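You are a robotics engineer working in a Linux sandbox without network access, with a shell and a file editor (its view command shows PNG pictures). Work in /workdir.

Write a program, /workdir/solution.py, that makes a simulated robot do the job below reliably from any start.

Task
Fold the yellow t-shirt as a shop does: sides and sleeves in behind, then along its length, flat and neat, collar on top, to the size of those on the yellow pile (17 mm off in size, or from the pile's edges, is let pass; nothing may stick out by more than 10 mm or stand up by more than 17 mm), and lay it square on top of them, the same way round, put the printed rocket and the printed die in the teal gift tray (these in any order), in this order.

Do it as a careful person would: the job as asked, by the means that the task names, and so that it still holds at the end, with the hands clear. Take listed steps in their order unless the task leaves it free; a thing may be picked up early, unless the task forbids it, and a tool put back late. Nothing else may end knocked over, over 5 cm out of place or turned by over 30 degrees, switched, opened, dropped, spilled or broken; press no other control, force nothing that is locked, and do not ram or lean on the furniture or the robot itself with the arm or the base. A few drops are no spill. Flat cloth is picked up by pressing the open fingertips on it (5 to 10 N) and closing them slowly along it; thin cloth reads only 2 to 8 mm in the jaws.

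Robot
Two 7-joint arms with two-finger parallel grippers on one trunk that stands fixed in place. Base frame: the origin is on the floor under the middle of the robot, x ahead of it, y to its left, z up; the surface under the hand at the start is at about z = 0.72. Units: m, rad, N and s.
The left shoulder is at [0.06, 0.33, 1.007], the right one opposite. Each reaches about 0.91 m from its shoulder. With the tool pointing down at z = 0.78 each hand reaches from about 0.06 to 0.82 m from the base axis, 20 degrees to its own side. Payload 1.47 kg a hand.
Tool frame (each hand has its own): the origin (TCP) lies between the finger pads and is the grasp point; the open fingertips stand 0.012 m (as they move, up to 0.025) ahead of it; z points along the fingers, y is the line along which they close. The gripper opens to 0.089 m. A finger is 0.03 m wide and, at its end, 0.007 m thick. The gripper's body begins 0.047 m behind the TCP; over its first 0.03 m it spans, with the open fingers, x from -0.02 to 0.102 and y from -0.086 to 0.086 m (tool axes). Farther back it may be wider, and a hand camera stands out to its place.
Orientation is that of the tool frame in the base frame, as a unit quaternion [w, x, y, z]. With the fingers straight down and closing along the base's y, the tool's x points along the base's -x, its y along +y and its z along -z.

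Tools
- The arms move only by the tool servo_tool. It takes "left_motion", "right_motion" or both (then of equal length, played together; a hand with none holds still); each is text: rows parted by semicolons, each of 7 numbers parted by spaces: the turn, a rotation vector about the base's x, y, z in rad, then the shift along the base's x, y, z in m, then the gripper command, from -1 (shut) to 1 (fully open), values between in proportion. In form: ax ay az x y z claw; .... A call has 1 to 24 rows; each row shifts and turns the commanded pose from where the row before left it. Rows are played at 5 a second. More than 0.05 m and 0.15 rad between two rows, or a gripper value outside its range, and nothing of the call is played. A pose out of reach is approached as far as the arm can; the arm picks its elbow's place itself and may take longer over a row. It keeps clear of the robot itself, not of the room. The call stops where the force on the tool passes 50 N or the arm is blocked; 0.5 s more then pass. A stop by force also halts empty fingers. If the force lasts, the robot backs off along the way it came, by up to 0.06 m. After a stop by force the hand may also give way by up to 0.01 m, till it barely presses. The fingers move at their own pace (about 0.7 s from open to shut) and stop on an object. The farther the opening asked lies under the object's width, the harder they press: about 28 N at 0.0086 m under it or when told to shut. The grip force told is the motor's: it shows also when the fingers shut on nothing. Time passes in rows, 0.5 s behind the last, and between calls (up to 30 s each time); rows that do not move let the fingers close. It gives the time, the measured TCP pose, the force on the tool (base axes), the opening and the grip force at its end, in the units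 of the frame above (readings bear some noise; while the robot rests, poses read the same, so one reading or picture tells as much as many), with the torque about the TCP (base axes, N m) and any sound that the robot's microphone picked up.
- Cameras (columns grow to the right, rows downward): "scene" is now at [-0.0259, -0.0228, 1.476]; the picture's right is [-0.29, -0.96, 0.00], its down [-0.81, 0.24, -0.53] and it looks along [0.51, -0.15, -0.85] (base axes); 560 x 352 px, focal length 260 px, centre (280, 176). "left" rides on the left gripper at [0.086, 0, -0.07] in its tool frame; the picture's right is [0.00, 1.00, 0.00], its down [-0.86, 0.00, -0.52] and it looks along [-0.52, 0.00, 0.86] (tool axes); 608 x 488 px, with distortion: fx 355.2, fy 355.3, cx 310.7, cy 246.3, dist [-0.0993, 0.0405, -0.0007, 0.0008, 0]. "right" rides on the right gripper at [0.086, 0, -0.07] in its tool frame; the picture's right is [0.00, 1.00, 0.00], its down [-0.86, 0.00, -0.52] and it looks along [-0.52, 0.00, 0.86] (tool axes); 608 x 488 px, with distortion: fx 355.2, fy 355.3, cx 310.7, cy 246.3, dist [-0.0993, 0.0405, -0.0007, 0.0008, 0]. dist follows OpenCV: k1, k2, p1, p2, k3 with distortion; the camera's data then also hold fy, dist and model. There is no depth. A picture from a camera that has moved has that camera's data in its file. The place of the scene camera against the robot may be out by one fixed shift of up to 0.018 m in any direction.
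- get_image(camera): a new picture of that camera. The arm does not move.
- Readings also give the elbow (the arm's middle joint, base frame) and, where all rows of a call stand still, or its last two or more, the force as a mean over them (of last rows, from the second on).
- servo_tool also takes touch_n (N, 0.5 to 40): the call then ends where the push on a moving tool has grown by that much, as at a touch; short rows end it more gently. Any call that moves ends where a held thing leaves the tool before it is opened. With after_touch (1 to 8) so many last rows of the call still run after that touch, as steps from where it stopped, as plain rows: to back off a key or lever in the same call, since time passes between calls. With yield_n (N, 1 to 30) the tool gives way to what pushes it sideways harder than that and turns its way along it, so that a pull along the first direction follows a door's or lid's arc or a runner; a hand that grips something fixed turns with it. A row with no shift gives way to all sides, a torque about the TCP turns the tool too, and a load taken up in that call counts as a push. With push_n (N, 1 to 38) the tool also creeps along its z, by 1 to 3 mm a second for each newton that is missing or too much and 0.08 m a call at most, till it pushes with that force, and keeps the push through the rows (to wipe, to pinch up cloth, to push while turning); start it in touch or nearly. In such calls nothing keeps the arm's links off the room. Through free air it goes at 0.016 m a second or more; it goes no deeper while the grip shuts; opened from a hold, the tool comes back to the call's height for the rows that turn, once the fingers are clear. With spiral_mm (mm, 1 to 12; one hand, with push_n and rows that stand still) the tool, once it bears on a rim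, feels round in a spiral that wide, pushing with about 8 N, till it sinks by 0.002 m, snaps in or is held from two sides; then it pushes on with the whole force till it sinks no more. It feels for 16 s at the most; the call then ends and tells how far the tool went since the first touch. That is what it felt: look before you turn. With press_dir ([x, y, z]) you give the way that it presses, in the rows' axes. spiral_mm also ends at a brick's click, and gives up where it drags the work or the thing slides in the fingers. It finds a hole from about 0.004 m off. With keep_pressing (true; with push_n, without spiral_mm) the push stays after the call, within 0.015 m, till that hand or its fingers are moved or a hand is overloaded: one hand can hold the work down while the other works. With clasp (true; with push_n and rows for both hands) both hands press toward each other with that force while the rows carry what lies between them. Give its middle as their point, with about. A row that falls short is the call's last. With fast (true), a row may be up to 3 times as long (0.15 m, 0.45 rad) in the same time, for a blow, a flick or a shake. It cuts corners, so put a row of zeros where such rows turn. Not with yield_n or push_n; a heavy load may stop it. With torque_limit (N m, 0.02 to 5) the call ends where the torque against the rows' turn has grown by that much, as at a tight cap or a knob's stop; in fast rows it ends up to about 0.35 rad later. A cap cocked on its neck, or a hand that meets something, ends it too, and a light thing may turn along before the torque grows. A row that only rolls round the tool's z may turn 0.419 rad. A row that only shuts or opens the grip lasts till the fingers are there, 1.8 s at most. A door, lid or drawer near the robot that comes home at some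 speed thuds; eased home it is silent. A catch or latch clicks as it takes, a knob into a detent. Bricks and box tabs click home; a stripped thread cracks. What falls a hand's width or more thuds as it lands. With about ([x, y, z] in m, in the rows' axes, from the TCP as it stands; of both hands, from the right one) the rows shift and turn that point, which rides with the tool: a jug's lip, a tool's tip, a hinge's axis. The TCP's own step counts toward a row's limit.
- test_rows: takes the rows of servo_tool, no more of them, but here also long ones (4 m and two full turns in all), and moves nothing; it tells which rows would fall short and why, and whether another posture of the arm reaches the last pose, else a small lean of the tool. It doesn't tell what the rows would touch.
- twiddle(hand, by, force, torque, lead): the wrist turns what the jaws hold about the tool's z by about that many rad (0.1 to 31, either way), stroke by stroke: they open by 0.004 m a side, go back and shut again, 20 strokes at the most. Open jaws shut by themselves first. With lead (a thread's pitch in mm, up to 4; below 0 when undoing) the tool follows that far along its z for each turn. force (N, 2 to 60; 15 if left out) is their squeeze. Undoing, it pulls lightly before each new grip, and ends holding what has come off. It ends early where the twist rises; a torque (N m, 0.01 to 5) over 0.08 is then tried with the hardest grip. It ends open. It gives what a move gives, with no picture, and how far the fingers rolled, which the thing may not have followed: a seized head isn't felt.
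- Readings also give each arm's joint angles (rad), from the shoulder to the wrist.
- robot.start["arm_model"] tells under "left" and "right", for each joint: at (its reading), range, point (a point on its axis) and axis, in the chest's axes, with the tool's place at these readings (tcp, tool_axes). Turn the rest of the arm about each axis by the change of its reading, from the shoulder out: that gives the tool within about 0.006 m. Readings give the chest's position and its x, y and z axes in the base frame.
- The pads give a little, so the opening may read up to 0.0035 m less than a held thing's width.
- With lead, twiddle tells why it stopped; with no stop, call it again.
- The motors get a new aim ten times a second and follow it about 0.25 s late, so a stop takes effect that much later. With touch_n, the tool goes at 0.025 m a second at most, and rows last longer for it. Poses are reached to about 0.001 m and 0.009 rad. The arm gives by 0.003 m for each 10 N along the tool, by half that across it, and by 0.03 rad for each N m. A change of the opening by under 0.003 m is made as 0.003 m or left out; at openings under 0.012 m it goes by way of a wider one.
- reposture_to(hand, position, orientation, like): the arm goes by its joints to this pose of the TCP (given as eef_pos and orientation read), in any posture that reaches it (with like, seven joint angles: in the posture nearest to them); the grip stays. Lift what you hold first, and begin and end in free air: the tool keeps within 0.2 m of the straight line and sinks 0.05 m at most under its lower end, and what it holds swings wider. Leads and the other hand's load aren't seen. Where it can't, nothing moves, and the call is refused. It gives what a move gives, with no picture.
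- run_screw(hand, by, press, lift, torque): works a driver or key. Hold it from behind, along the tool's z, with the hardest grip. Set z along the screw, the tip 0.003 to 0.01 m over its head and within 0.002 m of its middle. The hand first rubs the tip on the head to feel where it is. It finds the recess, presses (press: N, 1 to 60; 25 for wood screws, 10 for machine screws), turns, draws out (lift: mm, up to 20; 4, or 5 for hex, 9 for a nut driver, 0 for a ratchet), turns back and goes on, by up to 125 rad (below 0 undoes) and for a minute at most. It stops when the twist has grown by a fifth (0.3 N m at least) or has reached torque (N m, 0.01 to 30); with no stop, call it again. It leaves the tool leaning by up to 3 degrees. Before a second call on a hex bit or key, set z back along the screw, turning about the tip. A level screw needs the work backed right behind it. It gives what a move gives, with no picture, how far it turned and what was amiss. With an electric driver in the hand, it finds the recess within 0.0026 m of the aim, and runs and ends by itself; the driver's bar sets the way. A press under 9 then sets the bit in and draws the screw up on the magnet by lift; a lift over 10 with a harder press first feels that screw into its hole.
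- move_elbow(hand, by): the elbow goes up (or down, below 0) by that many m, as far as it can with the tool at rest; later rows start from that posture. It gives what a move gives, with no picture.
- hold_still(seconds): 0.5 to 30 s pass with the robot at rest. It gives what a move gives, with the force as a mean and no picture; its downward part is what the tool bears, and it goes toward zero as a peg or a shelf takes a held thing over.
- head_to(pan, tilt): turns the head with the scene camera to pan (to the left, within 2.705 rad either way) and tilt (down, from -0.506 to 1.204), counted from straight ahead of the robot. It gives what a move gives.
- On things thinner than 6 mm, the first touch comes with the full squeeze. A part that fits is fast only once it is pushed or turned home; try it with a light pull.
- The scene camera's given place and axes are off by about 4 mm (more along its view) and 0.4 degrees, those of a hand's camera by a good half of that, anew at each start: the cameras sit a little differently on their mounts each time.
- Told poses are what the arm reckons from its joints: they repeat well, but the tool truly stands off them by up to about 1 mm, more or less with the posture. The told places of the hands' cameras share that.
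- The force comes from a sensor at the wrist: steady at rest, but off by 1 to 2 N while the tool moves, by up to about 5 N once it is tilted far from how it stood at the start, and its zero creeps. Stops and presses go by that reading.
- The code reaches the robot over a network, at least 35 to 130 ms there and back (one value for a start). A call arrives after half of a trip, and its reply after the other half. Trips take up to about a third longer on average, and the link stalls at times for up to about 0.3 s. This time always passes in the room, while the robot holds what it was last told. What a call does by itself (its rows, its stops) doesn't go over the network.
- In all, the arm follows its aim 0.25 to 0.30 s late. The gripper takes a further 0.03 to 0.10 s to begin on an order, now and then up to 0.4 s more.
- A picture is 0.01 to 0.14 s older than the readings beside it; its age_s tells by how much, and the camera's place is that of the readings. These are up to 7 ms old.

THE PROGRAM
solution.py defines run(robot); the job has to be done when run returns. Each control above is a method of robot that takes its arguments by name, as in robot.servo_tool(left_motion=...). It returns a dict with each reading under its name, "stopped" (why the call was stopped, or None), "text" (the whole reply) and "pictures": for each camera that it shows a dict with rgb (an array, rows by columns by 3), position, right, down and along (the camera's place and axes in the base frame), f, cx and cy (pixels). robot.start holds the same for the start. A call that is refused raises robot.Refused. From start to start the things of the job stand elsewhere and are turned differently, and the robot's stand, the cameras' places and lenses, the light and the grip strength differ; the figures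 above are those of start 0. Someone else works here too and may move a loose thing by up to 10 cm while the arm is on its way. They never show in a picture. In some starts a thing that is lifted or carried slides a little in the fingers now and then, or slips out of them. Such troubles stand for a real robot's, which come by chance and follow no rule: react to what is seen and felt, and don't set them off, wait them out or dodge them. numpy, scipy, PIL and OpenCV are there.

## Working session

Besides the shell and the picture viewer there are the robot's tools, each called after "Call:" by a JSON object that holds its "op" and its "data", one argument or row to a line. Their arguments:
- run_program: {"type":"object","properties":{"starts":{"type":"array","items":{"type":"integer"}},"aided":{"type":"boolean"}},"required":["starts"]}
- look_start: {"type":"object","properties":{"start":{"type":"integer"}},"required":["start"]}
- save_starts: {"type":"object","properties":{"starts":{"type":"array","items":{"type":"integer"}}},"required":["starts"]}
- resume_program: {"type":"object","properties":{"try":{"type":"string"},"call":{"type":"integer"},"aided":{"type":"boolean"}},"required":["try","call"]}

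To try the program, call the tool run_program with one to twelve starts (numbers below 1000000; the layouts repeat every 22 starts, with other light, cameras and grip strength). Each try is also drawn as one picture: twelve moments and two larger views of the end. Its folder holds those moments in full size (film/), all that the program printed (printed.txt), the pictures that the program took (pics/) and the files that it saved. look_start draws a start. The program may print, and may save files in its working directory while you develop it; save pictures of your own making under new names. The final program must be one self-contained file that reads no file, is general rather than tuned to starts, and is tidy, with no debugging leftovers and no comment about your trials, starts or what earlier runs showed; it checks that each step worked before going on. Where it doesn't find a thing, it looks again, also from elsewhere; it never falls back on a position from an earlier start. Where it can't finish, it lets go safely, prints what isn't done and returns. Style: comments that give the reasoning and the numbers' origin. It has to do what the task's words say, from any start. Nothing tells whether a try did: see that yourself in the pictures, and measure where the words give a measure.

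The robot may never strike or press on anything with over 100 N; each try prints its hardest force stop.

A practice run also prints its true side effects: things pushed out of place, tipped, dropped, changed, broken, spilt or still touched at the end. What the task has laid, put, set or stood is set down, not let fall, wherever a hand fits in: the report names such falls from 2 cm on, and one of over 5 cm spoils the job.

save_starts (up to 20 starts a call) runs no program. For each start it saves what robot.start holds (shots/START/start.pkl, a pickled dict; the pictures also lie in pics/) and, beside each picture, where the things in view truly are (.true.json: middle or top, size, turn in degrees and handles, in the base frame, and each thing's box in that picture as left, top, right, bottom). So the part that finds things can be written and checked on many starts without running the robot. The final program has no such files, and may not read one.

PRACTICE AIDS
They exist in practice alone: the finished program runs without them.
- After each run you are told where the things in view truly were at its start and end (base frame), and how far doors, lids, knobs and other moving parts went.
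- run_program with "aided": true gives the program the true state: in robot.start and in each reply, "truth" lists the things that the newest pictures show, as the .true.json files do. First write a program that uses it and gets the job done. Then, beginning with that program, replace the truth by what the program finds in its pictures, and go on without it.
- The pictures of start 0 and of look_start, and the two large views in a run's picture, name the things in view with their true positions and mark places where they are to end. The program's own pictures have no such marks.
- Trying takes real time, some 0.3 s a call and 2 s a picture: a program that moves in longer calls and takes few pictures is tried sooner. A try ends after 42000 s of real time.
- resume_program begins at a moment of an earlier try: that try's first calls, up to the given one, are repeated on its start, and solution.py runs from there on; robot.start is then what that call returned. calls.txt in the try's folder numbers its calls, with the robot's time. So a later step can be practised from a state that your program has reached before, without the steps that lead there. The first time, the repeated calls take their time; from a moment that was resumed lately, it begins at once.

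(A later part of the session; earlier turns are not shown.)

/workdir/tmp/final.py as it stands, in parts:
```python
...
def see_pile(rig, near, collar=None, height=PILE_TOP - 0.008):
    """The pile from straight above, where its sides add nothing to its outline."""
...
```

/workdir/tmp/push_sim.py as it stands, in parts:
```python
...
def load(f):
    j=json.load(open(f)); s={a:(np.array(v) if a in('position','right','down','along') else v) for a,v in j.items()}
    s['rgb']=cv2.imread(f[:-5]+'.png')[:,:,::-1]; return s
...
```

```bash
cd /workdir; cat src/b_vision.py; head -30 tmp/edit19.py
```

```text
# ----------------------------------------------------------------------------------- seeing

def camera_matrix(shot):
    return np.array([[shot['f'], 0, shot['cx']], [0, shot.get('fy', shot['f']), shot['cy']], [0, 0, 1]], float)


def to_table(shot, pixels, height):
    """Where the rays of these pixels meet the level plane at that height."""
    rays = cv2.undistortPoints(np.asarray(pixels, float).reshape(-1, 1, 2), camera_matrix(shot),
                               vec(*shot['dist']))[:, 0]
    rays = rays[:, :1] * shot['right'] + rays[:, 1:] * shot['down'] + shot['along']
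    drop = TABLE_Z + height - shot['position'][2]
    return shot['position'][:2] + rays[:, :2] * drop / np.minimum(rays[:, 2:], -1e-3)


def to_pixels(shot, xy, height):
    """The pixels of points at that height; those far outside the lens's field land at -1."""
    offset = np.concatenate([xy, np.full_like(xy[..., :1], TABLE_Z + height)], -1) - shot['position']
    depth = np.maximum(offset @ shot['along'], 1e-3)
    x, y = offset @ shot['right'] / depth, offset @ shot['down'] / depth
    k1, k2, p1, p2, k3 = shot['dist']
    r2 = np.minimum(x * x + y * y, 2.0)
    radial = 1 + k1 * r2 + k2 * r2 ** 2 + k3 * r2 ** 3
    x, y = (x * radial + 2 * p1 * x * y + p2 * (r2 + 2 * x * x),
            y * radial + p1 * (r2 + 2 * y * y) + 2 * p2 * x * y)
    matrix = camera_matrix(shot)
    pixels = np.stack([matrix[0, 0] * x + matrix[0, 2], matrix[1, 1] * y + matrix[1, 2]], -1)
    return np.where(r2[..., None] < 2.0, pixels, -1).astype(np.float32)


def colours(shot):
    """Masks by colour. The grey table gives the white balance; ratios make them blind to shade."""
    if 'colours' not in shot:
        rgb = cv2.GaussianBlur(shot['rgb'].astype(np.float32), (0, 0), 0.8) + 3
        greyish = (rgb.min(2) > 0.65 * rgb.max(2)) & (rgb.min(2) > 45)
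        if greyish.mean() > 0.03:
            grey = np.median(rgb[greyish], axis=0)
            rgb *= grey.mean() / grey
        r, g, b = np.moveaxis(rgb, 2, 0)
        # The shirts have blue/green near 0.27 and wood near 0.5. Halfway to grey, 0.6, is where
        # a blurred edge truly lies, so the wider test counts next to the narrow one.
        warm = (g > 0.6 * r) & (g < 1.05 * r) & (r > 35)
        sure = cv2.morphologyEx((warm & (b < 0.42 * g)).astype(np.uint8), cv2.MORPH_OPEN, np.ones((3, 3)))
        masks = {'yellow': warm & (b < 0.6 * g) & (cv2.dilate(sure, np.ones((7, 7))) > 0),
                 'print': (b > 0.95 * r) & (b > 1.08 * g),
                 'rocket': (r > 1.9 * g) & (r > 1.9 * b) & (r > 25),
                 'die': (b > 1.28 * r) & (b > 1.2 * g) & (b > 25),
                 'tray': (g > 1.3 * r) & (b > 1.2 * r) & (b < 1.2 * g) & (g > 20),
                 'grey': rgb.min(2) > 0.75 * rgb.max(2)}
        shot['colours'] = {name: mask.astype(np.uint8) for name, mask in masks.items()}
    return shot['colours']


def contours_of(mask, least=20):
    found = cv2.findContours(mask, cv2.RETR_EXTERNAL, cv2.CHAIN_APPROX_NONE)[0]
    return [contour[:, 0] for contour in found if len(contour) >= least]


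def clear_of_fingers(shot):
    """The part of a hand camera's picture in which the wide open fingers never stand."""
    rows, columns = shot['rgb'].shape[:2]
    finger = vec((.20, .59), (.32, .59), (.35, .74), (.27, 1), (0, 1), (0, .87), (.11, .79))
    fingers = [(corners * (columns, rows)).astype(np.int32) for corners in (finger, (1.02, 0) + finger * (-1, 1))]
    return cv2.fillPoly(np.ones((rows, columns), np.uint8), fingers, 0)


def area_of(outline):
    return cv2.contourArea(outline.astype(np.float32))


def depth_inside(outline, xy):
    """How far the point lies inside the outline; below 0 outside."""
    return cv2.pointPolygonTest(outline.astype(np.float32), (float(xy[0]), float(xy[1])), True)


def yellow_outline(shot, near, height, within=0.08):
    """The outline, on the table, of the yellow thing at that place."""
    outlines = [to_table(shot, contour, height) for contour in contours_of(colours(shot)['yellow'], 150)]
    best = max(outlines, key=lambda outline: depth_inside(outline, near), default=None)
    if best is None or depth_inside(best, near) < -within:
        raise Trouble('no yellow cloth is seen where it should lie')
    return best


def yellow_area(shot, middle, way, length, width):
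    """How much of this patch of the table shows yellow."""
    steps = np.linspace(-0.5, 0.5, 61)
    points = middle + steps[:, None, None] * way * length + steps[None, :, None] * left_of(way) * width
    yellow = colours(shot)['yellow'].astype(np.float32)
    return length * width * float(cv2.remap(yellow, to_pixels(shot, points, 0.002), None, cv2.INTER_LINEAR).mean())


def lies_there(shot, colour, outline, height, around):
    """Whether, within 0.1 of that place, a thing still fills its outline and no more. Left out are
    the lower part of the picture, where the fingers are, and 12 mm on either side of the outline."""
    steps = np.linspace(-0.1, 0.1, 21)
    points = around + np.stack(np.meshgrid(steps, steps), -1).reshape(-1, 2)
    rows, columns = shot['rgb'].shape[:2]
    wrong = []
    for point, (column, row) in zip(points, to_pixels(shot, points, height).astype(int)):
        depth = depth_inside(outline, point)
        if abs(depth) > 0.012 and 0 < column < columns and 0 < row < 0.55 * rows:
            wrong.append(colours(shot)['grey' if depth > 0 else colour][row, column] > 0)
    return sum(wrong) <= 0.12 * len(wrong)


def yellow_map(shots, height, cell=0.002):
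    """The outlines of all that is yellow within the arms' reach, put together from several pictures."""
    corner = vec(0.12, -0.9)
    grid = np.stack(np.meshgrid(np.arange(corner[0], 1.02, cell), np.arange(corner[1], 0.9, cell)), -1)
    votes = np.zeros(grid.shape[:2], np.float32)
    for shot in shots:
        pixels = to_pixels(shot, grid, height)
        seen = cv2.remap(clear_of_fingers(shot), pixels, None, cv2.INTER_NEAREST)
        yellow = cv2.remap(colours(shot)['yellow'].astype(np.float32), pixels, None, cv2.INTER_LINEAR)
        # The steeper a view, the less the height of a thing shifts its outline.
        slant = np.linalg.norm(grid - shot['position'][:2], axis=-1)
        votes += seen * (yellow - 0.5) * np.exp(-(slant / 0.2) ** 2)
    mask = cv2.morphologyEx((votes > 0).astype(np.uint8), cv2.MORPH_OPEN, np.ones((3, 3)))
    return [corner + contour * cell for contour in contours_of(mask, 100)]


def near_edge(shots, limit):
    """The x of the table's near edge: the farthest step in brightness, short of `limit`, that runs
    all across. The table's own shading changes by under 3 % in 8 mm; its edge by 25 % or more."""
    x, y = np.arange(0.14, limit, 0.002), np.arange(-0.35, 0.351, 0.01)
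    edges = []
    for slant in (-0.03, 0, 0.03):
        grid = np.stack(np.broadcast_arrays(x[None] + slant * y[:, None], y[:, None]), -1)
        lanes = []
        for shot in shots:
            pixels = to_pixels(shot, grid, 0)
            seen = cv2.remap(clear_of_fingers(shot), pixels, None, cv2.INTER_NEAREST) > 0
            light = np.log(cv2.remap(shot['rgb'].astype(np.float32), pixels, None, cv2.INTER_LINEAR) + 8)
            lanes.append(np.where(seen[:, 4:] & seen[:, :-4], abs(light[:, 4:] - light[:, :-4]).mean(2), np.nan))
        lanes = np.ma.masked_invalid(np.concatenate(lanes))
        edges += list(x[2:-2][(lanes.count(0) > 25) & (np.ma.median(lanes, 0).filled(0) > 0.15)])
    return float(max(edges, default=limit))


def span(outline, way, at, half=0.005):
    """How far the outline goes back and forth along `way`, in the lane `at` to the left of it."""
    lane = outline[abs(outline @ left_of(way) - at) <= half] @ way
    if len(lane) < 2:
        raise Trouble('the cloth has not the shape that it should have')
    return float(lane.min()), float(lane.max())


def box_of(outline, way):
    """The least rectangle round the outline: middle, the axis nearest `way`, length, width."""
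    angle = np.radians(cv2.minAreaRect((outline * 1000).astype(np.float32))[2])
    axis = max((unit(angle + i * PI / 2) for i in range(4)), key=lambda axis: axis @ way)
    s, t = outline @ axis, outline @ left_of(axis)
    middle = axis * (s.min() + s.max()) / 2 + left_of(axis) * (t.min() + t.max()) / 2
    return middle, axis, float(np.ptp(s)), float(np.ptp(t))


def shift_onto(points, outline, guess):
    """The shift that lays the points on the outline, and how far off they stay on average."""
    for _ in range(30):
        gaps = outline[None] - (points + guess)[:, None]
        nearest = gaps[np.arange(len(points)), np.linalg.norm(gaps, axis=2).argmin(1)]
        guess = guess + 1.5 * nearest.mean(0)
    return guess, float(np.linalg.norm(nearest, axis=1).mean())


def rectangle(middle, axis, length, width):
    corners = [middle + axis * length * i / 2 + left_of(axis) * width * j / 2
               for i, j in ((1, 1), (-1, 1), (-1, -1), (1, -1), (1, 1))]
    return np.concatenate([np.linspace(a, b, 20, endpoint=False) for a, b in zip(corners, corners[1:])])


class FlatShirt:
    """The spread shirt. `axis` is its middle line, away from the robot, at `middle` to the left."""

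    def __init__(self, outline):
        def lopsidedness(angle):
            axis = unit(angle)
            s, t = outline @ axis, outline @ left_of(axis)
            mirrored = np.stack([s, 2 * centre @ left_of(axis) - t], 1)[::4]
            gaps = np.linalg.norm(mirrored[:, None] - np.stack([s, t], 1)[None], axis=2)
            return float(gaps.min(1).mean())

        moments = cv2.moments((outline * 1000).astype(np.float32))
        centre = vec(moments['m10'], moments['m01']) / moments['m00'] / 1000
        angle = min(np.radians(np.arange(-45, 46, 3)), key=lopsidedness)
        angle = min(angle + np.radians(np.arange(-2, 2.1, 0.25)), key=lopsidedness)
        self.outline, self.centre = outline, centre
        self.axis = unit(angle)
        self.inward = left_of(self.axis)
        self.middle = centre @ self.inward
        # The sleeves, where the shirt is widest, are nearer to the collar than to the hem.
        sleeve = outline[np.argmax(abs(outline @ self.inward - self.middle))]
        self.collar_far = bool((sleeve - centre) @ self.axis > 0)


class Pile:
    """A folded shirt or a pile of them from above; `collar` points from its fold to its collar."""

    def __init__(self, middle, collar, length=0.0, width=0.0, mark=None):
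        self.middle, self.collar, self.length, self.width, self.mark = middle, collar, length, width, mark


def print_of(shot, outline, height):
    """The middle of the print on a folded shirt, or None."""
    inside = np.zeros_like(colours(shot)['print'])
    cv2.fillPoly(inside, [np.round(to_pixels(shot, outline, height)).astype(np.int32)], 1)
    rows, columns = np.nonzero(cv2.erode(inside, np.ones((9, 9))) & colours(shot)['print'])
    return to_table(shot, np.stack([columns, rows], 1), height + 0.005).mean(0) if len(rows) >= 100 else None


# Height, and least and greatest area as seen from above, with room for slanting views.
THINGS = {'rocket': (0.062, 0.0003, 0.004), 'die': (0.028, 0.0004, 0.003), 'tray': (0.03, 0.008, 0.035)}


def sightings(shot, name):
    """The outlines of what has that thing's colour and size and stands on the table or in the tray."""
    height, least, greatest = THINGS[name]
    masks = colours(shot)
    mask = cv2.morphologyEx(masks[name], cv2.MORPH_CLOSE, np.ones((3, 3)))
    clear = cv2.erode(clear_of_fingers(shot), np.ones((5, 5)), borderValue=0)
    found = []
    for contour in contours_of(mask):
        hull = cv2.fillPoly(np.zeros_like(mask), [cv2.convexHull(contour)], 1)
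        rim = contours_of(hull, 1)[0]
        ring = cv2.dilate(hull, np.ones((15, 15))) > cv2.dilate(hull, np.ones((7, 7)))
        # Glare can leave only the die's edges blue; like the tray, it is as large as its hull.
        outline = to_table(shot, contour if name == 'rocket' else rim, height / 2)
        x, y = outline.mean(0)
        if (least < area_of(to_table(shot, rim, height / 2)) < greatest and 0.15 < x < 1.0 and abs(y) < 0.7
                and clear[rim[:, 1], rim[:, 0]].mean() > 0.8 and (masks['grey'] | masks['tray'])[ring].mean() > 0.55):
            found.append(outline)
    return found


def best_sighting(shots, name):
    """The thing as seen from most nearly above it, or None."""
    seen = [(norm(outline.mean(0) - shot['position'][:2]), outline)
            for shot in shots for outline in sightings(shot, name)]
    return min(seen, key=lambda pair: pair[0])[1] if seen else None

import re
def sub(path, pairs):
    s = open(path).read()
    for a, b in pairs:
        assert s.count(a) == 1, (s.count(a), a)
        s = s.replace(a, b)
    open(path, 'w').write(s)
def between(path, a, b):
    s = open(path).read(); i = s.index(a); return s[i:s.index(b, i)]

A, B, C = '/workdir/src/a_rig.py', '/workdir/src/b_vision.py', '/workdir/src/c_steps.py'
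sub(A, [("import cv2\n", "import itertools\n\nimport cv2\n"),
        ("        if abs(twist) > 1.0:\n", "        if abs(twist) > 1.0 or abs(np.sin(twist) * joints[1]) > 0.7:\n"),
        ("is at its stop. Where it has begun to, the elbow is put back in line with the hand.",
         "is at its stop, or swings the elbow far out. Where it has begun to, the elbow is put back in\n        line with the hand.")])
sub(B, [(between(B, "def yellow_share", "def lies_there"),
'''def yellow_area(shot, middle, way, length, width):
    """How much of this patch of the table shows yellow."""
    steps = np.linspace(-0.5, 0.5, 61)
    points = middle + steps[:, None, None] * way * length + steps[None, :, None] * left_of(way) * width
    yellow = colours(shot)['yellow'].astype(np.float32)
    return length * width * float(cv2.remap(yellow, to_pixels(shot, points, 0.002), None, cv2.INTER_LINEAR).mean())


''')])
sub(C, [
(between(C, "def let_go", "def carry"),
'''def let_go(rig, ways, stroke=0.035, lift=0.02, rise=True):
    """Opens 25 mm and draws off low, so that the finger behind strokes the pinched edge down."""
    rig.move({hand: [shifted(rig.aim[hand], up=0.001 * i, gap=0.025 * i / 3) for i in (1, 2, 3)]
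```

```bash
cd /workdir; cat tmp/endm.py; cat tmp/fin.py; python3 tmp/endm.py 019; ls runs/019_start145
```

```text
"""endm.py run: truth of the shirt on the pile, in the top pile shirt's frame, at each picture from laying on"""
import sys,glob,json,numpy as np
run=sys.argv[1]
for d in sorted(glob.glob(f'/workdir/runs/{run}_start*'),key=lambda d:(int(d.split('start')[-1])%22 in (2,3,4,6,9,10,16,17,20))):
    s=int(d.split('start')[-1]); fs=sorted(glob.glob(d+'/p*.json'))
    k=[i for i,f in enumerate(fs) if 'press_flat' in f]
    if not k: continue
    tops=[];last=None
    for f in fs[k[0]:]:
        j=json.load(open(f)); T=j['truth']
        if not T or 'fill_tray' in f: continue
        t=[t for t in T if t['name']=='yellow t-shirt']; p=[t for t in T if t['name'].startswith('folded')]
        if not t: continue
        t=t[0]; tops.append('%2.0f'%(1e3*(t['top_z']-.762)))
        if p:
            p=max(p,key=lambda t:t['centre'][2]); a=np.radians(p['yaw']+90); way=np.array([np.cos(a),np.sin(a)]); R=np.stack([way,[-way[1]*j['mirror'],way[0]*j['mirror']]],1)
            C=(np.array(t['corners'])[:,:2]-p['centre'][:2])@R*1e3; n=(np.array(t['neck'][:2])-p['centre'][:2])@R*1e3
            a_=np.sort(C[:,0]); b_=np.sort(C[:,1])
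            e=C[np.argsort(C[:,0])[:2]]; 
            last='along %4.0f..%3.0f (%3.0f) across %4.0f..%3.0f (%3.0f) turn %4.1f neck %3.0f %3.0f'%(a_[:2].mean(),a_[2:].mean(),a_[2:].mean()-a_[:2].mean(),b_[:2].mean(),b_[2:].mean(),b_[2:].mean()-b_[:2].mean(),np.degrees(np.arctan((e[0,0]-e[1,0])/(e[0,1]-e[1,1]))),*n)
    print('%3d'%s,'FN'[s%22 in (2,3,4,6,9,10,16,17,20)],last,'top',' '.join(tops))
"""fin.py out run starts [cols]: last picture of the pile, top view in the top pile shirt's frame (truth) or the seen box (no truth)"""
exec(open('/workdir/tmp/lies.py').read().split("if __name__")[0])
out,run,starts=sys.argv[1:4]; cols=int(sys.argv[4]) if len(sys.argv)>4 else 4; px=460; half=.15; tiles=[]
for s in starts.split(','):
    fs=[f for f in sorted(glob.glob(f'/workdir/runs/{run}_start{s}/p*.json')) if 'see_pile' in f]
    if not fs: continue
    for f in fs[::-1]:
        shot,m=load(f); T=shot['truth'] or []; p=[t for t in T if t['name'].startswith('folded')]
        if p or not T: break
    if p:
        p=max(p,key=lambda t:t['centre'][2]); c=np.array(p['centre'][:2])*m[:2]; way=unit(np.radians(p['yaw']+90))*m[:2]
    else:
        o=yellow_outline(shot,shot['position'][:2],.058); mk=print_of(shot,o,.058); c=box_of(o,unit(0))[0]; c,way=box_of(o,c-mk if mk is not None else unit(0))[:2]
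    u=np.linspace(half,-half,px); g=c+u[:,None,None]*way+u[None,:,None]*left_of(way)
    im=cv2.remap(shot['rgb'][:,:,::-1].copy(),to_pixels(shot,g,.058),None,cv2.INTER_CUBIC); im=np.clip(im*(170/np.percentile(im,85)),0,255).astype(np.uint8)
    P=lambda a,b:(int((half-b)/2/half*px),int((half-a)/2/half*px))
    cv2.rectangle(im,P(.1145,.0945),P(-.1145,-.0945),(255,0,0),1)
    t=[t for t in T if t['name']=='yellow t-shirt']
    if t:
        for q,col in [(q,(0,0,255)) for q in t[0]['corners']]+[(q,(0,160,0)) for q in t[0]['own_corners'][:2]]+[(t[0]['neck'],(255,0,255))]:
            e=np.array(q[:2])*m[:2]-c; cv2.circle(im,P(e@way,e@left_of(way)),3,col,-1)
    cv2.putText(im,f"{s} top {t[0]['top_z'] if t else ''}",(3,15),0,.55,(0,0,255),1); tiles.append(im)
while len(tiles)%cols: tiles.append(np.zeros((px,px,3),np.uint8))
cv2.imwrite(out,np.vstack([np.hstack(tiles[i:i+cols]) for i in range(0,len(tiles),cols)]))
173 F along -114.. 94 (208) across  -76.. 86 (162) turn -2.5 neck  97  -7 top 36 35 35 35 35 35 35
190 F along -122.. 70 (192) across  -85.. 89 (174) turn -1.4 neck  87   3 top 37 37 37 36 36 36 36
137 F along -117.. 72 (189) across  -86.. 91 (177) turn -7.7 neck  88  14 top 45 44 43 43 43 43
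145 F along -113.. 89 (202) across  -81.. 91 (172) turn -2.3 neck  94   1 top 33 31 31 30 30 30 30
188 F along -111.. 90 (201) across  -84.. 94 (177) turn -1.3 neck  98   4 top 34 33 33 33 33
150 F along -118.. 82 (200) across  -78.. 91 (170) turn  0.9 neck  87   8 top 36 32 31 31 30 30 30
175 F along -123.. 86 (209) across  -73.. 91 (164) turn -5.0 neck  91  12 top 39 35 35 35
141 N along  -76..122 (197) across  -99.. 70 (170) turn -3.3 neck 129   6 top 39 32 32 32 32 32 32 32
134 N along -108.. 79 (186) across  -96.. 84 (180) turn  4.1 neck  95   3 top 40 40 40 40 39
160 N along -116.. 93 (209) across  -94.. 77 (172) turn  1.9 neck  95 -14 top 35 33 32 32 32
193 N along -118.. 92 (210) across  -89.. 91 (180) turn  3.1 neck  96  -3 top 34 29 29 30 31 31
calls.txt
film
film.png
log.txt
p01_turn_over.json
p01_turn_over.png
p02_turn_over.json
p02_turn_over.png
p03_turn_over.json
p03_turn_over.png
p04_turn_over.json
p04_turn_over.png
p05_turn_over-take_fold_line.json
p05_turn_over-take_fold_line.png
p06_turn_over-take_fold_line.json
p06_turn_over-take_fold_line.png
p07_fold_second_side.json
p07_fold_second_side.png
p08_fold_in_length.json
p08_fold_in_length.png
p09_fold_in_length.json
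p09_fold_in_length.png
p10_fold_in_length.json
p10_fold_in_length.png
p11_onto_pile-see_folded.json
p11_onto_pile-see_folded.png
p12_onto_pile-see_pile.json
p12_onto_pile-see_pile.png
p13_onto_pile-see_folded.json
p13_onto_pile-see_folded.png
p14_onto_pile-see_pile.json
p14_onto_pile-see_pile.png
p15_onto_pile-slide_pile-see_pile.json
p15_onto_pile-slide_pile-see_pile.png
p16_onto_pile-slide_pile-see_pile.json
p16_onto_pile-slide_pile-see_pile.png
p17_onto_pile-lay_on_pile-see_folded.json
p17_onto_pile-lay_on_pile-see_folded.png
p18_onto_pile-lay_on_pile.json
p18_onto_pile-lay_on_pile.png
p19_onto_pile-lay_on_pile.json
p19_onto_pile-lay_on_pile.png
p20_onto_pile-press_flat.json
p20_onto_pile-press_flat.png
p21_onto_pile-see_pile.json
p21_onto_pile-see_pile.png
p22_onto_pile-slide_pile-see_pile.json
p22_onto_pile-slide_pile-see_pile.png
p23_onto_pile-slide_pile-see_pile.json
p23_onto_pile-slide_pile-see_pile.png
p24_onto_pile-slide_pile-see_pile.json
p24_onto_pile-slide_pile-see_pile.png
p25_onto_pile-slide_pile-see_pile.json
p25_onto_pile-slide_pile-see_pile.png
p26_onto_pile-slide_pile-see_pile.json
p26_onto_pile-slide_pile-see_pile.png
p27_fill_tray-find.json
p27_fill_tray-find.png
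p28_fill_tray-find.json
p28_fill_tray-find.png
p29_fill_tray-find.json
p29_fill_tray-find.png
p30_fill_tray-put_in_tray.json
p30_fill_tray-put_in_tray.png
p31_fill_tray-put_in_tray.json
p31_fill_tray-put_in_tray.png
p32_fill_tray-find.json
p32_fill_tray-find.png
p33_fill_tray-find.json
p33_fill_tray-find.png
p34_fill_tray-find.json
p34_fill_tray-find.png
p35_fill_tray-put_in_tray.json
p35_fill_tray-put_in_tray.png
p36_fill_tray-put_in_tray.json
p36_fill_tray-put_in_tray.png
p37_fill_tray-find.json
p37_fill_tray-find.png
p38_fill_tray-find.json
p38_fill_tray-find.png
p39_fill_tray-find.json
p39_fill_tray-find.png
pics
printed.txt
solution.py
```

```bash
cd /workdir; python3 - <<'E'
import json
j=json.load(open('runs/019_start145/p26_onto_pile-slide_pile-see_pile.json'))
for t in j['truth']: print(t)
j=json.load(open('runs/019_start145/p04_turn_over.json'))
for t in j['truth']: print(t)
E
cat src/a_rig.py src/b_vision.py src/c_steps.py > tmp/final.py; python3 tmp/fin.py tmp/fin19.png 019 173,190,137,145,188,150,175,141,134,160,193 4
```

```text
{'name': 'yellow t-shirt', 'centre': [0.492, -0.585, 0.772], 'corners': [[0.389, -0.668, 0.766], [0.589, -0.672, 0.787], [0.603, -0.512, 0.774], [0.401, -0.484, 0.776]], 'top_z': 0.792, 'own_corners': [[0.589, -0.566, 0.769], [0.582, -0.615, 0.771], [0.53, -0.531, 0.77], [0.523, -0.64, 0.777]], 'lies_open': 0.26, 'neck': [0.601, -0.599, 0.764]}
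{'name': 'printed rocket', 'centre': [0.312, 0.079, 0.751], 'size': [0.037, 0.041, 0.062], 'yaw': -13.0, 'tilt': 0, 'foot_top_z': [0.72, 0.782]}
{'name': 'teal gift tray', 'top': [0.597, 0.21, 0.724], 'size': [0.1, 0.14], 'yaw': -115.0}
{'name': 'printed die', 'centre': [0.392, 0.127, 0.734], 'size': [0.028, 0.028, 0.028], 'yaw': -139.0, 'tilt': 0, 'foot_top_z': [0.72, 0.748]}
{'name': 'folded yellow t-shirt', 'centre': [0.507, -0.59, 0.751], 'size': [0.189, 0.229, 0.021], 'yaw': -96.0, 'tilt': 0, 'foot_top_z': [0.741, 0.762]}
{'name': 'folded yellow t-shirt', 'centre': [0.513, -0.598, 0.73], 'size': [0.189, 0.229, 0.021], 'yaw': -98.0, 'tilt': 0, 'foot_top_z': [0.718, 0.742]}
{'name': 'teal gift tray', 'centre': [0.597, 0.21, 0.735], 'size': [0.11, 0.15, 0.03], 'yaw': -115.0, 'tilt': 0, 'foot_top_z': [0.72, 0.75]}
{'name': 'yellow t-shirt', 'centre': [0.529, -0.202, 0.722], 'corners': [[0.299, -0.033, 0.722], [0.296, -0.366, 0.722], [0.642, -0.455, 0.723], [0.646, 0.05, 0.723]], 'top_z': 0.728, 'own_corners': [[0.299, -0.033, 0.722], [0.296, -0.366, 0.722], [0.642, -0.455, 0.723], [0.646, 0.05, 0.723]], 'lies_open': 1.0, 'neck': [0.732, -0.204, 0.722]}
{'name': 'printed rocket', 'centre': [0.312, 0.079, 0.751], 'size': [0.037, 0.041, 0.062], 'yaw': -13.0, 'tilt': 0, 'foot_top_z': [0.72, 0.782]}
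{'name': 'teal gift tray', 'top': [0.597, 0.21, 0.724], 'size': [0.1, 0.14], 'yaw': -115.0}
{'name': 'printed die', 'centre': [0.392, 0.127, 0.734], 'size': [0.028, 0.028, 0.028], 'yaw': -139.0, 'tilt': 0, 'foot_top_z': [0.72, 0.748]}
{'name': 'teal gift tray', 'centre': [0.597, 0.21, 0.735], 'size': [0.11, 0.15, 0.03], 'yaw': -115.0, 'tilt': 0, 'foot_top_z': [0.72, 0.75]}
```

View /workdir/tmp/fin19.png

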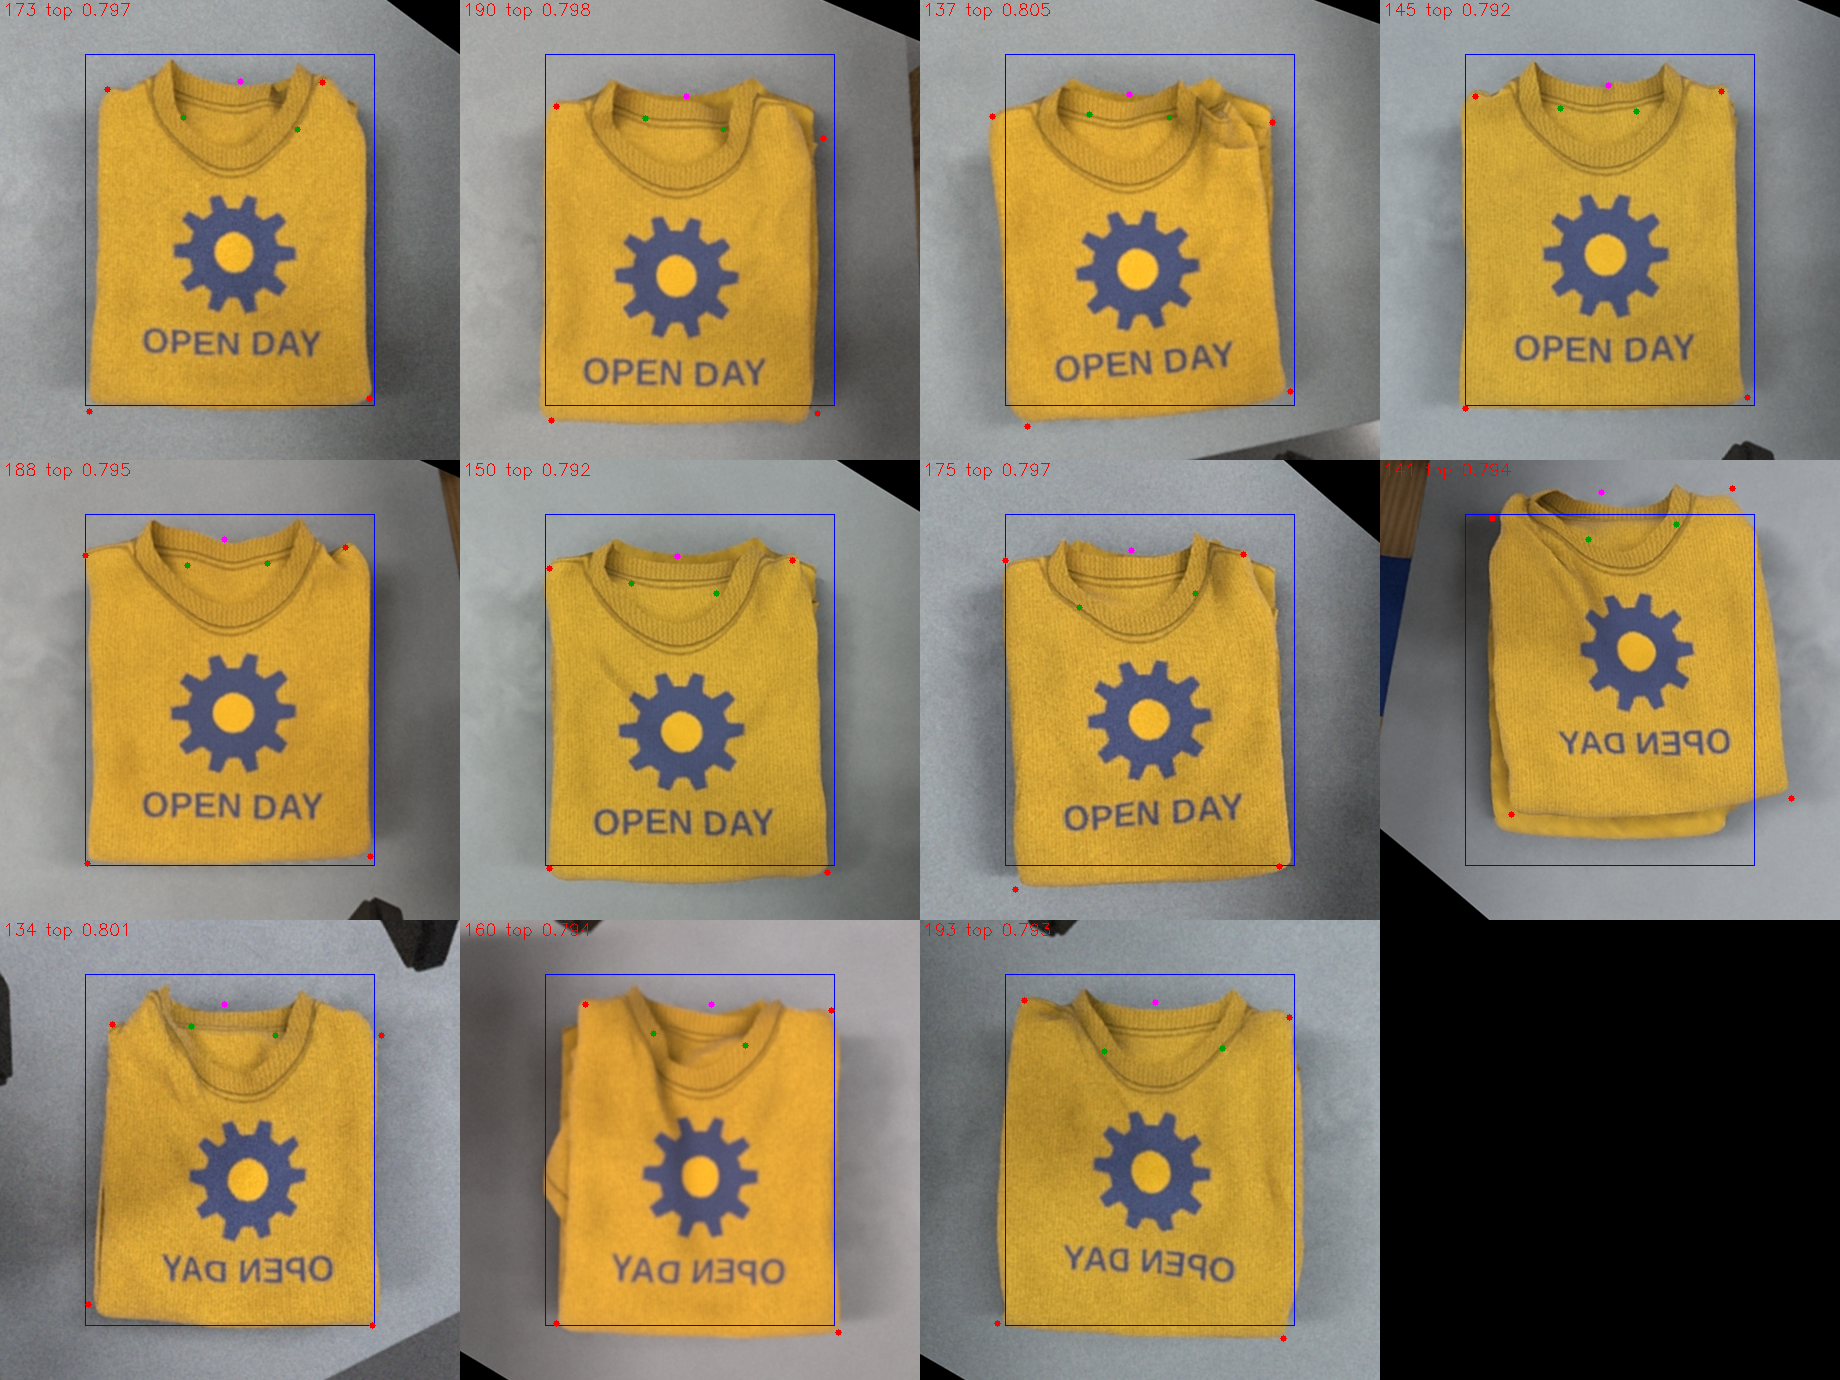

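```bash
cd /workdir; for s in 137 145 190 134 141 160 193; do echo "== $s"; grep -A2 -E "lay_on_pile.(let_go|carry) " runs/019_start$s/log.txt | grep -v "^--" | tail -9 | cut -c1-150; done; ls runs/019_start137/film; cat tmp/hm.py | head -40
```

```text
== 137
198.5 5250 onto_pile.lay_on_pile.carry n=5
      i [ 0.301 -0.336  0.176  1.972 -0.093 -0.195] F=[0.2, 0.6, 0.4] o=0.008 q=1.0 0.8 0.4 1.1 -0.1 1.1 0.1 T=[-0.06, 0.0, -0.05]
      o [ 0.36  -0.48   0.178 -4.311 -0.203  0.074] F=[-0.1, 0.2, -0.3] o=0.0068 q=-1.1 -0.2 0.6 2.4 0.1 1.2 0.6 T=[0.0, -0.03, -0.03]
200.8 5497 onto_pile.lay_on_pile.carry n=8
      i [ 0.411 -0.291  0.06   1.974 -0.233 -0.251] F=[-0.1, 0.8, 1.1] o=0.008 q=0.7 1.0 0.4 1.0 -0.0 1.0 -0.2 T=[-0.07, -0.03, -0.01]
      o [ 0.47  -0.435  0.062 -4.309 -0.339  0.016] F=[-0.6, -0.1, 0.4] o=0.0068 q=-0.8 0.4 0.7 2.0 -0.3 1.1 1.2 T=[0.03, -0.01, -0.03]
202.6 5607 onto_pile.lay_on_pile.let_go n=6
      i [ 0.467 -0.268  0.069  1.974 -0.224 -0.262] F=[0.3, 0.6, 1.0] o=0.0252 q=0.7 1.1 0.4 0.9 -0.0 1.1 -0.3 T=[-0.03, 0.02, 0.0]
      o [ 0.526 -0.412  0.072 -4.311 -0.338  0.017] F=[0.2, 0.1, -0.1] o=0.0252 q=-0.7 0.6 0.6 1.8 -0.4 1.2 1.3 T=[-0.02, 0.01, 0.01]
== 145
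208.2 5333 onto_pile.lay_on_pile.carry n=5
      i [ 0.295 -0.364  0.178  2.082 -0.066 -0.217] F=[0.0, -0.4, -0.5] o=0.0076 q=1.1 0.9 0.3 0.9 -0.1 1.2 0.2 T=[0.04, -0.01, -0.07]
      o [ 0.368 -0.501  0.181 -4.198 -0.205  0.05 ] F=[0.4, -0.5, -0.3] o=0.0073 q=-2.2 0.6 1.9 2.3 -0.6 1.4 1.1 T=[0.06, 0.07, -0.07]
211.1 5594 onto_pile.lay_on_pile.carry n=8
      i [ 0.401 -0.307  0.058  2.084 -0.208 -0.272] F=[0.4, 0.0, 0.2] o=0.0076 q=0.8 1.0 0.4 1.1 0.0 1.0 -0.1 T=[0.0, -0.01, -0.05]
      o [ 0.473 -0.443  0.062 -4.201 -0.337 -0.019] F=[0.1, -0.2, 0.5] o=0.0073 q=-1.2 0.7 1.1 2.0 -0.7 1.3 1.3 T=[0.03, 0.04, -0.04]
212.9 5692 onto_pile.lay_on_pile.let_go n=6
      i [ 0.453 -0.278  0.068  2.084 -0.209 -0.274] F=[-0.1, -0.3, 0.0] o=0.0251 q=0.7 1.1 0.4 1.0 0.0 1.1 -0.2 T=[0.03, -0.01, -0.01]
      o [ 0.526 -0.415  0.072 -4.203 -0.341 -0.017] F=[0.2, -0.2, -0.4] o=0.0243 q=-1.0 0.8 1.0 1.8 -0.7 1.4 1.4 T=[0.03, 0.05, 0.0]
== 190
224.8 5609 onto_pile.lay_on_pile.carry n=5
      i [ 0.315 -0.299  0.18   1.782 -0.128 -0.175] F=[0.3, 0.1, -0.6] o=0.0075 q=1.1 0.7 -0.0 1.2 0.2 1.1 -0.3 T=[-0.03, 0.0, -0.06]
      o [ 0.345 -0.447  0.182 -4.506 -0.179  0.107] F=[0.0, -0.6, -0.7] o=0.0065 q=-0.6 -0.3 0.2 2.5 0.1 1.2 0.9 T=[0.08, -0.01, -0.05]
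228.0 5820 onto_pile.lay_on_pile.carry n=9
      i [ 0.434 -0.276  0.06   1.782 -0.271 -0.223] F=[0.2, -0.1, 0.0] o=0.0075 q=0.9 1.1 0.1 0.9 0.3 1.2 -0.6 T=[-0.01, -0.02, -0.04]
      o [ 0.464 -0.424  0.061 -4.507 -0.327  0.085] F=[-0.1, -0.3, 0.0] o=0.0065 q=-0.5 0.4 0.2 2.1 -0.1 1.1 1.2 T=[0.06, 0.0, -0.04]
229.9 5918 onto_pile.lay_on_pile.let_go n=6
      i [ 0.493 -0.263  0.07   1.781 -0.201 -0.319] F=[0.3, 0.1, -0.2] o=0.0253 q=0.8 1.1 0.1 0.9 0.3 1.1 -0.7 T=[-0.03, 0.04, 0.0]
      o [ 0.523 -0.412  0.07  -4.507 -0.328  0.083] F=[0.2, -0.3, -0.5] o=0.0245 q=-0.4 0.5 0.2 1.8 -0.1 1.2 1.2 T=[0.05, 0.04, -0.02]
== 134
222.8 5816 onto_pile.lay_on_pile.carry n=5
      i [ 0.527 -0.203  0.173  1.704  0.162 -0.123] F=[0.0, 0.2, -0.6] o=0.0087 q=1.1 0.8 -0.4 1.2 0.2 1.0 -0.7 T=[-0.01, 0.04, 0.06]
      o [ 0.547 -0.353  0.173 -4.579  0.118  0.163] F=[-0.2, -0.4, -0.6] o=0.008 q=-0.2 0.0 0.0 2.2 0.2 0.8 1.2 T=[0.06, 0.0, 0.09]
225.0 5989 onto_pile.lay_on_pile.carry n=8
      i [ 0.405 -0.22   0.061  1.704  0.31  -0.103] F=[0.4, 0.3, -0.2] o=0.0085 q=1.4 0.7 -0.4 1.7 0.1 0.5 -0.4 T=[-0.04, 0.1, 0.03]
      o [ 0.425 -0.37   0.061 -4.578  0.269  0.186] F=[-0.1, -0.4, -0.3] o=0.008 q=-0.1 -0.1 -0.0 2.8 0.8 0.3 0.6 T=[0.06, 0.02, 0.07]
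226.9 6091 onto_pile.lay_on_pile.let_go n=6
      i [ 0.346 -0.229  0.072  1.707  0.31  -0.1  ] F=[0.2, 0.0, -0.5] o=0.0253 q=1.6 0.6 -0.5 1.8 0.1 0.6 -0.3 T=[0.01, 0.0, 0.01]
      o [ 0.365 -0.378  0.071 -4.575  0.15   0.199] F=[-0.1, -0.4, 0.0] o=0.0253 q=-0.2 -0.3 -0.0 2.9 0.5 0.5 0.8 T=[0.07, -0.02, 0.03]
== 141
247.8 5976 onto_pile.lay_on_pile.carry n=5
      i [ 0.476 -0.303  0.169  1.928  0.217 -0.155] F=[-0.8, 0.7, -1.3] o=0.0065 q=1.1 0.9 -0.2 0.9 0.1 1.1 -0.2 T=[-0.07, -0.17, 0.02]
      o [ 0.522 -0.442  0.171 -4.359  0.083  0.189] F=[-0.4, 0.1, -0.7] o=0.0073 q=-0.4 0.1 0.0 2.1 0.3 0.9 0.7 T=[-0.03, -0.06, 0.07]
250.2 6131 onto_pile.lay_on_pile.carry n=8
      i [ 0.36  -0.346  0.06   1.928  0.332 -0.032] F=[-0.2, 1.7, -0.3] o=0.0067 q=1.4 1.1 -0.3 0.9 -0.0 1.0 0.1 T=[-0.21, -0.11, -0.03]
      o [ 0.407 -0.485  0.061 -4.361  0.22   0.241] F=[0.2, 0.0, -0.5] o=0.0073 q=-0.5 0.0 -0.1 2.6 0.6 0.6 0.1 T=[-0.03, 0.01, 0.03]
252.7 6304 onto_pile.lay_on_pile.let_go n=6
      i [ 0.303 -0.367  0.07   1.928  0.335 -0.046] F=[-0.8, 1.5, -0.8] o=0.0243 q=1.5 1.1 -0.3 0.9 -0.1 1.0 0.2 T=[-0.2, -0.15, -0.07]
      o [ 0.351 -0.506  0.071 -4.361  0.223  0.239] F=[-0.5, 0.0, -0.4] o=0.0251 q=-0.4 -0.1 -0.4 2.7 0.5 0.6 0.1 T=[0.0, -0.08, 0.02]
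== 160
229.1 5748 onto_pile.lay_on_pile.carry n=5
      i [ 0.464 -0.282  0.174  1.862  0.185 -0.097] F=[-0.6, 0.1, -0.2] o=0.0072 q=1.0 0.9 0.1 0.9 -0.2 1.2 -0.2 T=[-0.03, -0.06, 0.04]
      o [ 0.506 -0.429  0.176 -4.421  0.09   0.181] F=[-0.3, 0.6, 0.2] o=0.0065 q=-1.0 -0.0 0.7 2.2 0.3 0.9 0.8 T=[-0.07, -0.04, 0.03]
231.4 5913 onto_pile.lay_on_pile.carry n=8
      i [ 0.345 -0.318  0.06   1.864  0.327 -0.055] F=[-0.4, -0.2, 0.5] o=0.0072 q=1.2 0.9 0.0 1.3 -0.4 0.9 0.2 T=[0.01, -0.03, 0.04]
      o [ 0.387 -0.464  0.062 -4.431  0.235  0.223] F=[-0.2, 0.4, 0.5] o=0.0065 q=-1.0 -0.1 0.5 2.7 0.7 0.6 0.1 T=[-0.06, -0.03, 0.01]
234.2 6043 onto_pile.lay_on_pile.let_go n=6
      i [ 0.287 -0.335  0.071  1.864  0.327 -0.055] F=[-0.4, 0.1, 0.4] o=0.0252 q=1.3 0.9 0.0 1.2 -0.4 0.9 0.3 T=[-0.04, -0.03, -0.01]
      o [ 0.33  -0.481  0.072 -4.423  0.234  0.224] F=[-0.2, 0.8, 0.7] o=0.0256 q=-0.4 -0.3 -0.3 2.8 0.5 0.6 0.2 T=[-0.09, -0.02, -0.03]
== 193
232.7 5735 onto_pile.lay_on_pile.carry n=5
      i [ 0.503 -0.387  0.176  1.485  0.095 -0.671] F=[-0.1, 0.2, -0.2] o=0.0064 q=0.7 1.1 0.6 0.9 -0.3 0.6 -0.7 T=[-0.01, -0.01, -0.03]
      o [ 0.491 -0.545  0.176 -4.808  0.152  0.133] F=[0.1, -0.6, -0.6] o=0.0064 q=-0.4 0.0 -0.1 2.1 0.3 0.9 1.0 T=[0.06, 0.03, -0.03]
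235.7 5916 onto_pile.lay_on_pile.carry n=8
      i [ 0.377 -0.375  0.059  1.48   0.288 -0.169] F=[0.4, -0.5, 0.6] o=0.0064 q=1.1 1.1 0.2 0.9 -0.5 0.9 -0.2 T=[0.07, 0.01, 0.01]
      o [ 0.366 -0.534  0.06  -4.808  0.298  0.116] F=[0.4, -0.1, -0.6] o=0.0064 q=-0.4 -0.1 -0.2 2.7 0.7 0.4 0.4 T=[0.0, 0.04, -0.03]
238.4 6015 onto_pile.lay_on_pile.let_go n=6
      i [ 0.318 -0.37   0.069  1.478  0.291 -0.167] F=[-0.2, -0.5, -0.3] o=0.0252 q=1.1 1.0 0.3 1.1 -0.6 0.9 -0.1 T=[0.08, -0.04, 0.02]
      o [ 0.306 -0.528  0.07  -4.808  0.298  0.116] F=[-0.5, -0.6, -0.2] o=0.0248 q=-0.6 -0.3 -0.2 2.9 0.5 0.5 0.4 T=[0.08, -0.08, 0.04]
00_0s.png
01_25s.png
02_44s.png
03_69s.png
04_91s.png
05_114s.png
06_138s.png
07_176s.png
08_207s.png
09_257s.png
10_304s.png
11_359s.png
"""hm.py out run start[,start] key : plane-sweep height maps from the pictures whose name holds key"""
import sys,glob,json,cv2,numpy as np,os
exec(open('/workdir/src/a_rig.py').read()+open('/workdir/src/b_vision.py').read())
def load(f):
    d=json.load(open(f)); m=vec(1,d['mirror'],1)
    shot={a:(np.array(v)*m if a in('position','right','down','along') else v) for a,v in d.items()}
    shot['rgb']=cv2.imread(f[:-5]+'.png')[:,:,::-1].copy(); return shot
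def sweep(shots,c,way,half=0.15,cell=0.001,hs=np.arange(0.0,0.105,0.0015)):
    u=np.arange(half,-half,-cell); g=c+u[:,None,None]*way+u[None,:,None]*left_of(way)
    imgs=[]
    for s in shots:
        l=np.log(s['rgb'].astype(np.float32).sum(2)+20); imgs.append(cv2.GaussianBlur(l,(0,0),0.7)-cv2.GaussianBlur(l,(0,0),5))
    cost=[]
    for h in hs:
        w=[cv2.remap(i,to_pixels(s,g,h),None,cv2.INTER_LINEAR) for i,s in zip(imgs,shots)]
        tot=0;B=lambda a:cv2.GaussianBlur(a,(0,0),4)
        for i in range(len(w)):
            for j in range(i):
                tot=tot+B(w[i]*w[j])/np.sqrt(B(w[i]**2)*B(w[j]**2)+1e-9)
        cost.append(tot/(len(w)*(len(w)-1)/2))
    cost=np.array(cost); cost=np.array([cv2.GaussianBlur(x,(0,0),2) for x in cost]); H=hs[cost.argmax(0)]
    return g,H,cost.max(0)
if __name__=='__main__':
    out,run,starts,key=sys.argv[1:5]; tiles=[]
    for s in starts.split(','):
        fs=sorted(f for f in glob.glob(f'/workdir/runs/{run}_start{s}/p*.json') if key in f)
        if len(sys.argv)>5: fs=eval('fs['+sys.argv[5]+']')
        if len(fs)<2: continue
        shots=[load(f) for f in fs]; m=shots[0]['mirror']
        T=shots[0]['truth']; t=[t for t in T if t['name']=='yellow t-shirt'][0]; p=[t for t in T if t['name'].startswith('folded')]
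        p=max(p,key=lambda t:t['centre'][2]); c=np.array(p['centre'][:2])*(1,m); way=unit(np.radians(p['yaw']+90))*(1,m)
        g,H,q=sweep(shots,c,way)
        px=np.zeros(g.shape,np.float32)
        for h in np.unique(H): px[H==h]=to_pixels(shots[0],g,h)[H==h]
        im=cv2.remap(shots[0]['rgb'][:,:,::-1],to_pixels(shots[0],g,0.06),None,cv2.INTER_LINEAR); im=np.clip(im*(150/max(np.percentile(im,70),1)),0,255).astype(np.uint8)
        col=cv2.applyColorMap(np.clip((H-0.042)/0.05*255,0,255).astype(np.uint8),cv2.COLORMAP_JET); col[q<0.35]=0
        for a in (im,col): cv2.rectangle(a,(150-94,150-114),(150+94,150+114),(255,255,255),1)
        cv2.putText(im,f"{s} top {t['top_z']-.762:.3f}",(3,13),0,0.45,(0,0,255),1)
        for y in range(45,270,30):
            for x in range(70,240,32):
```

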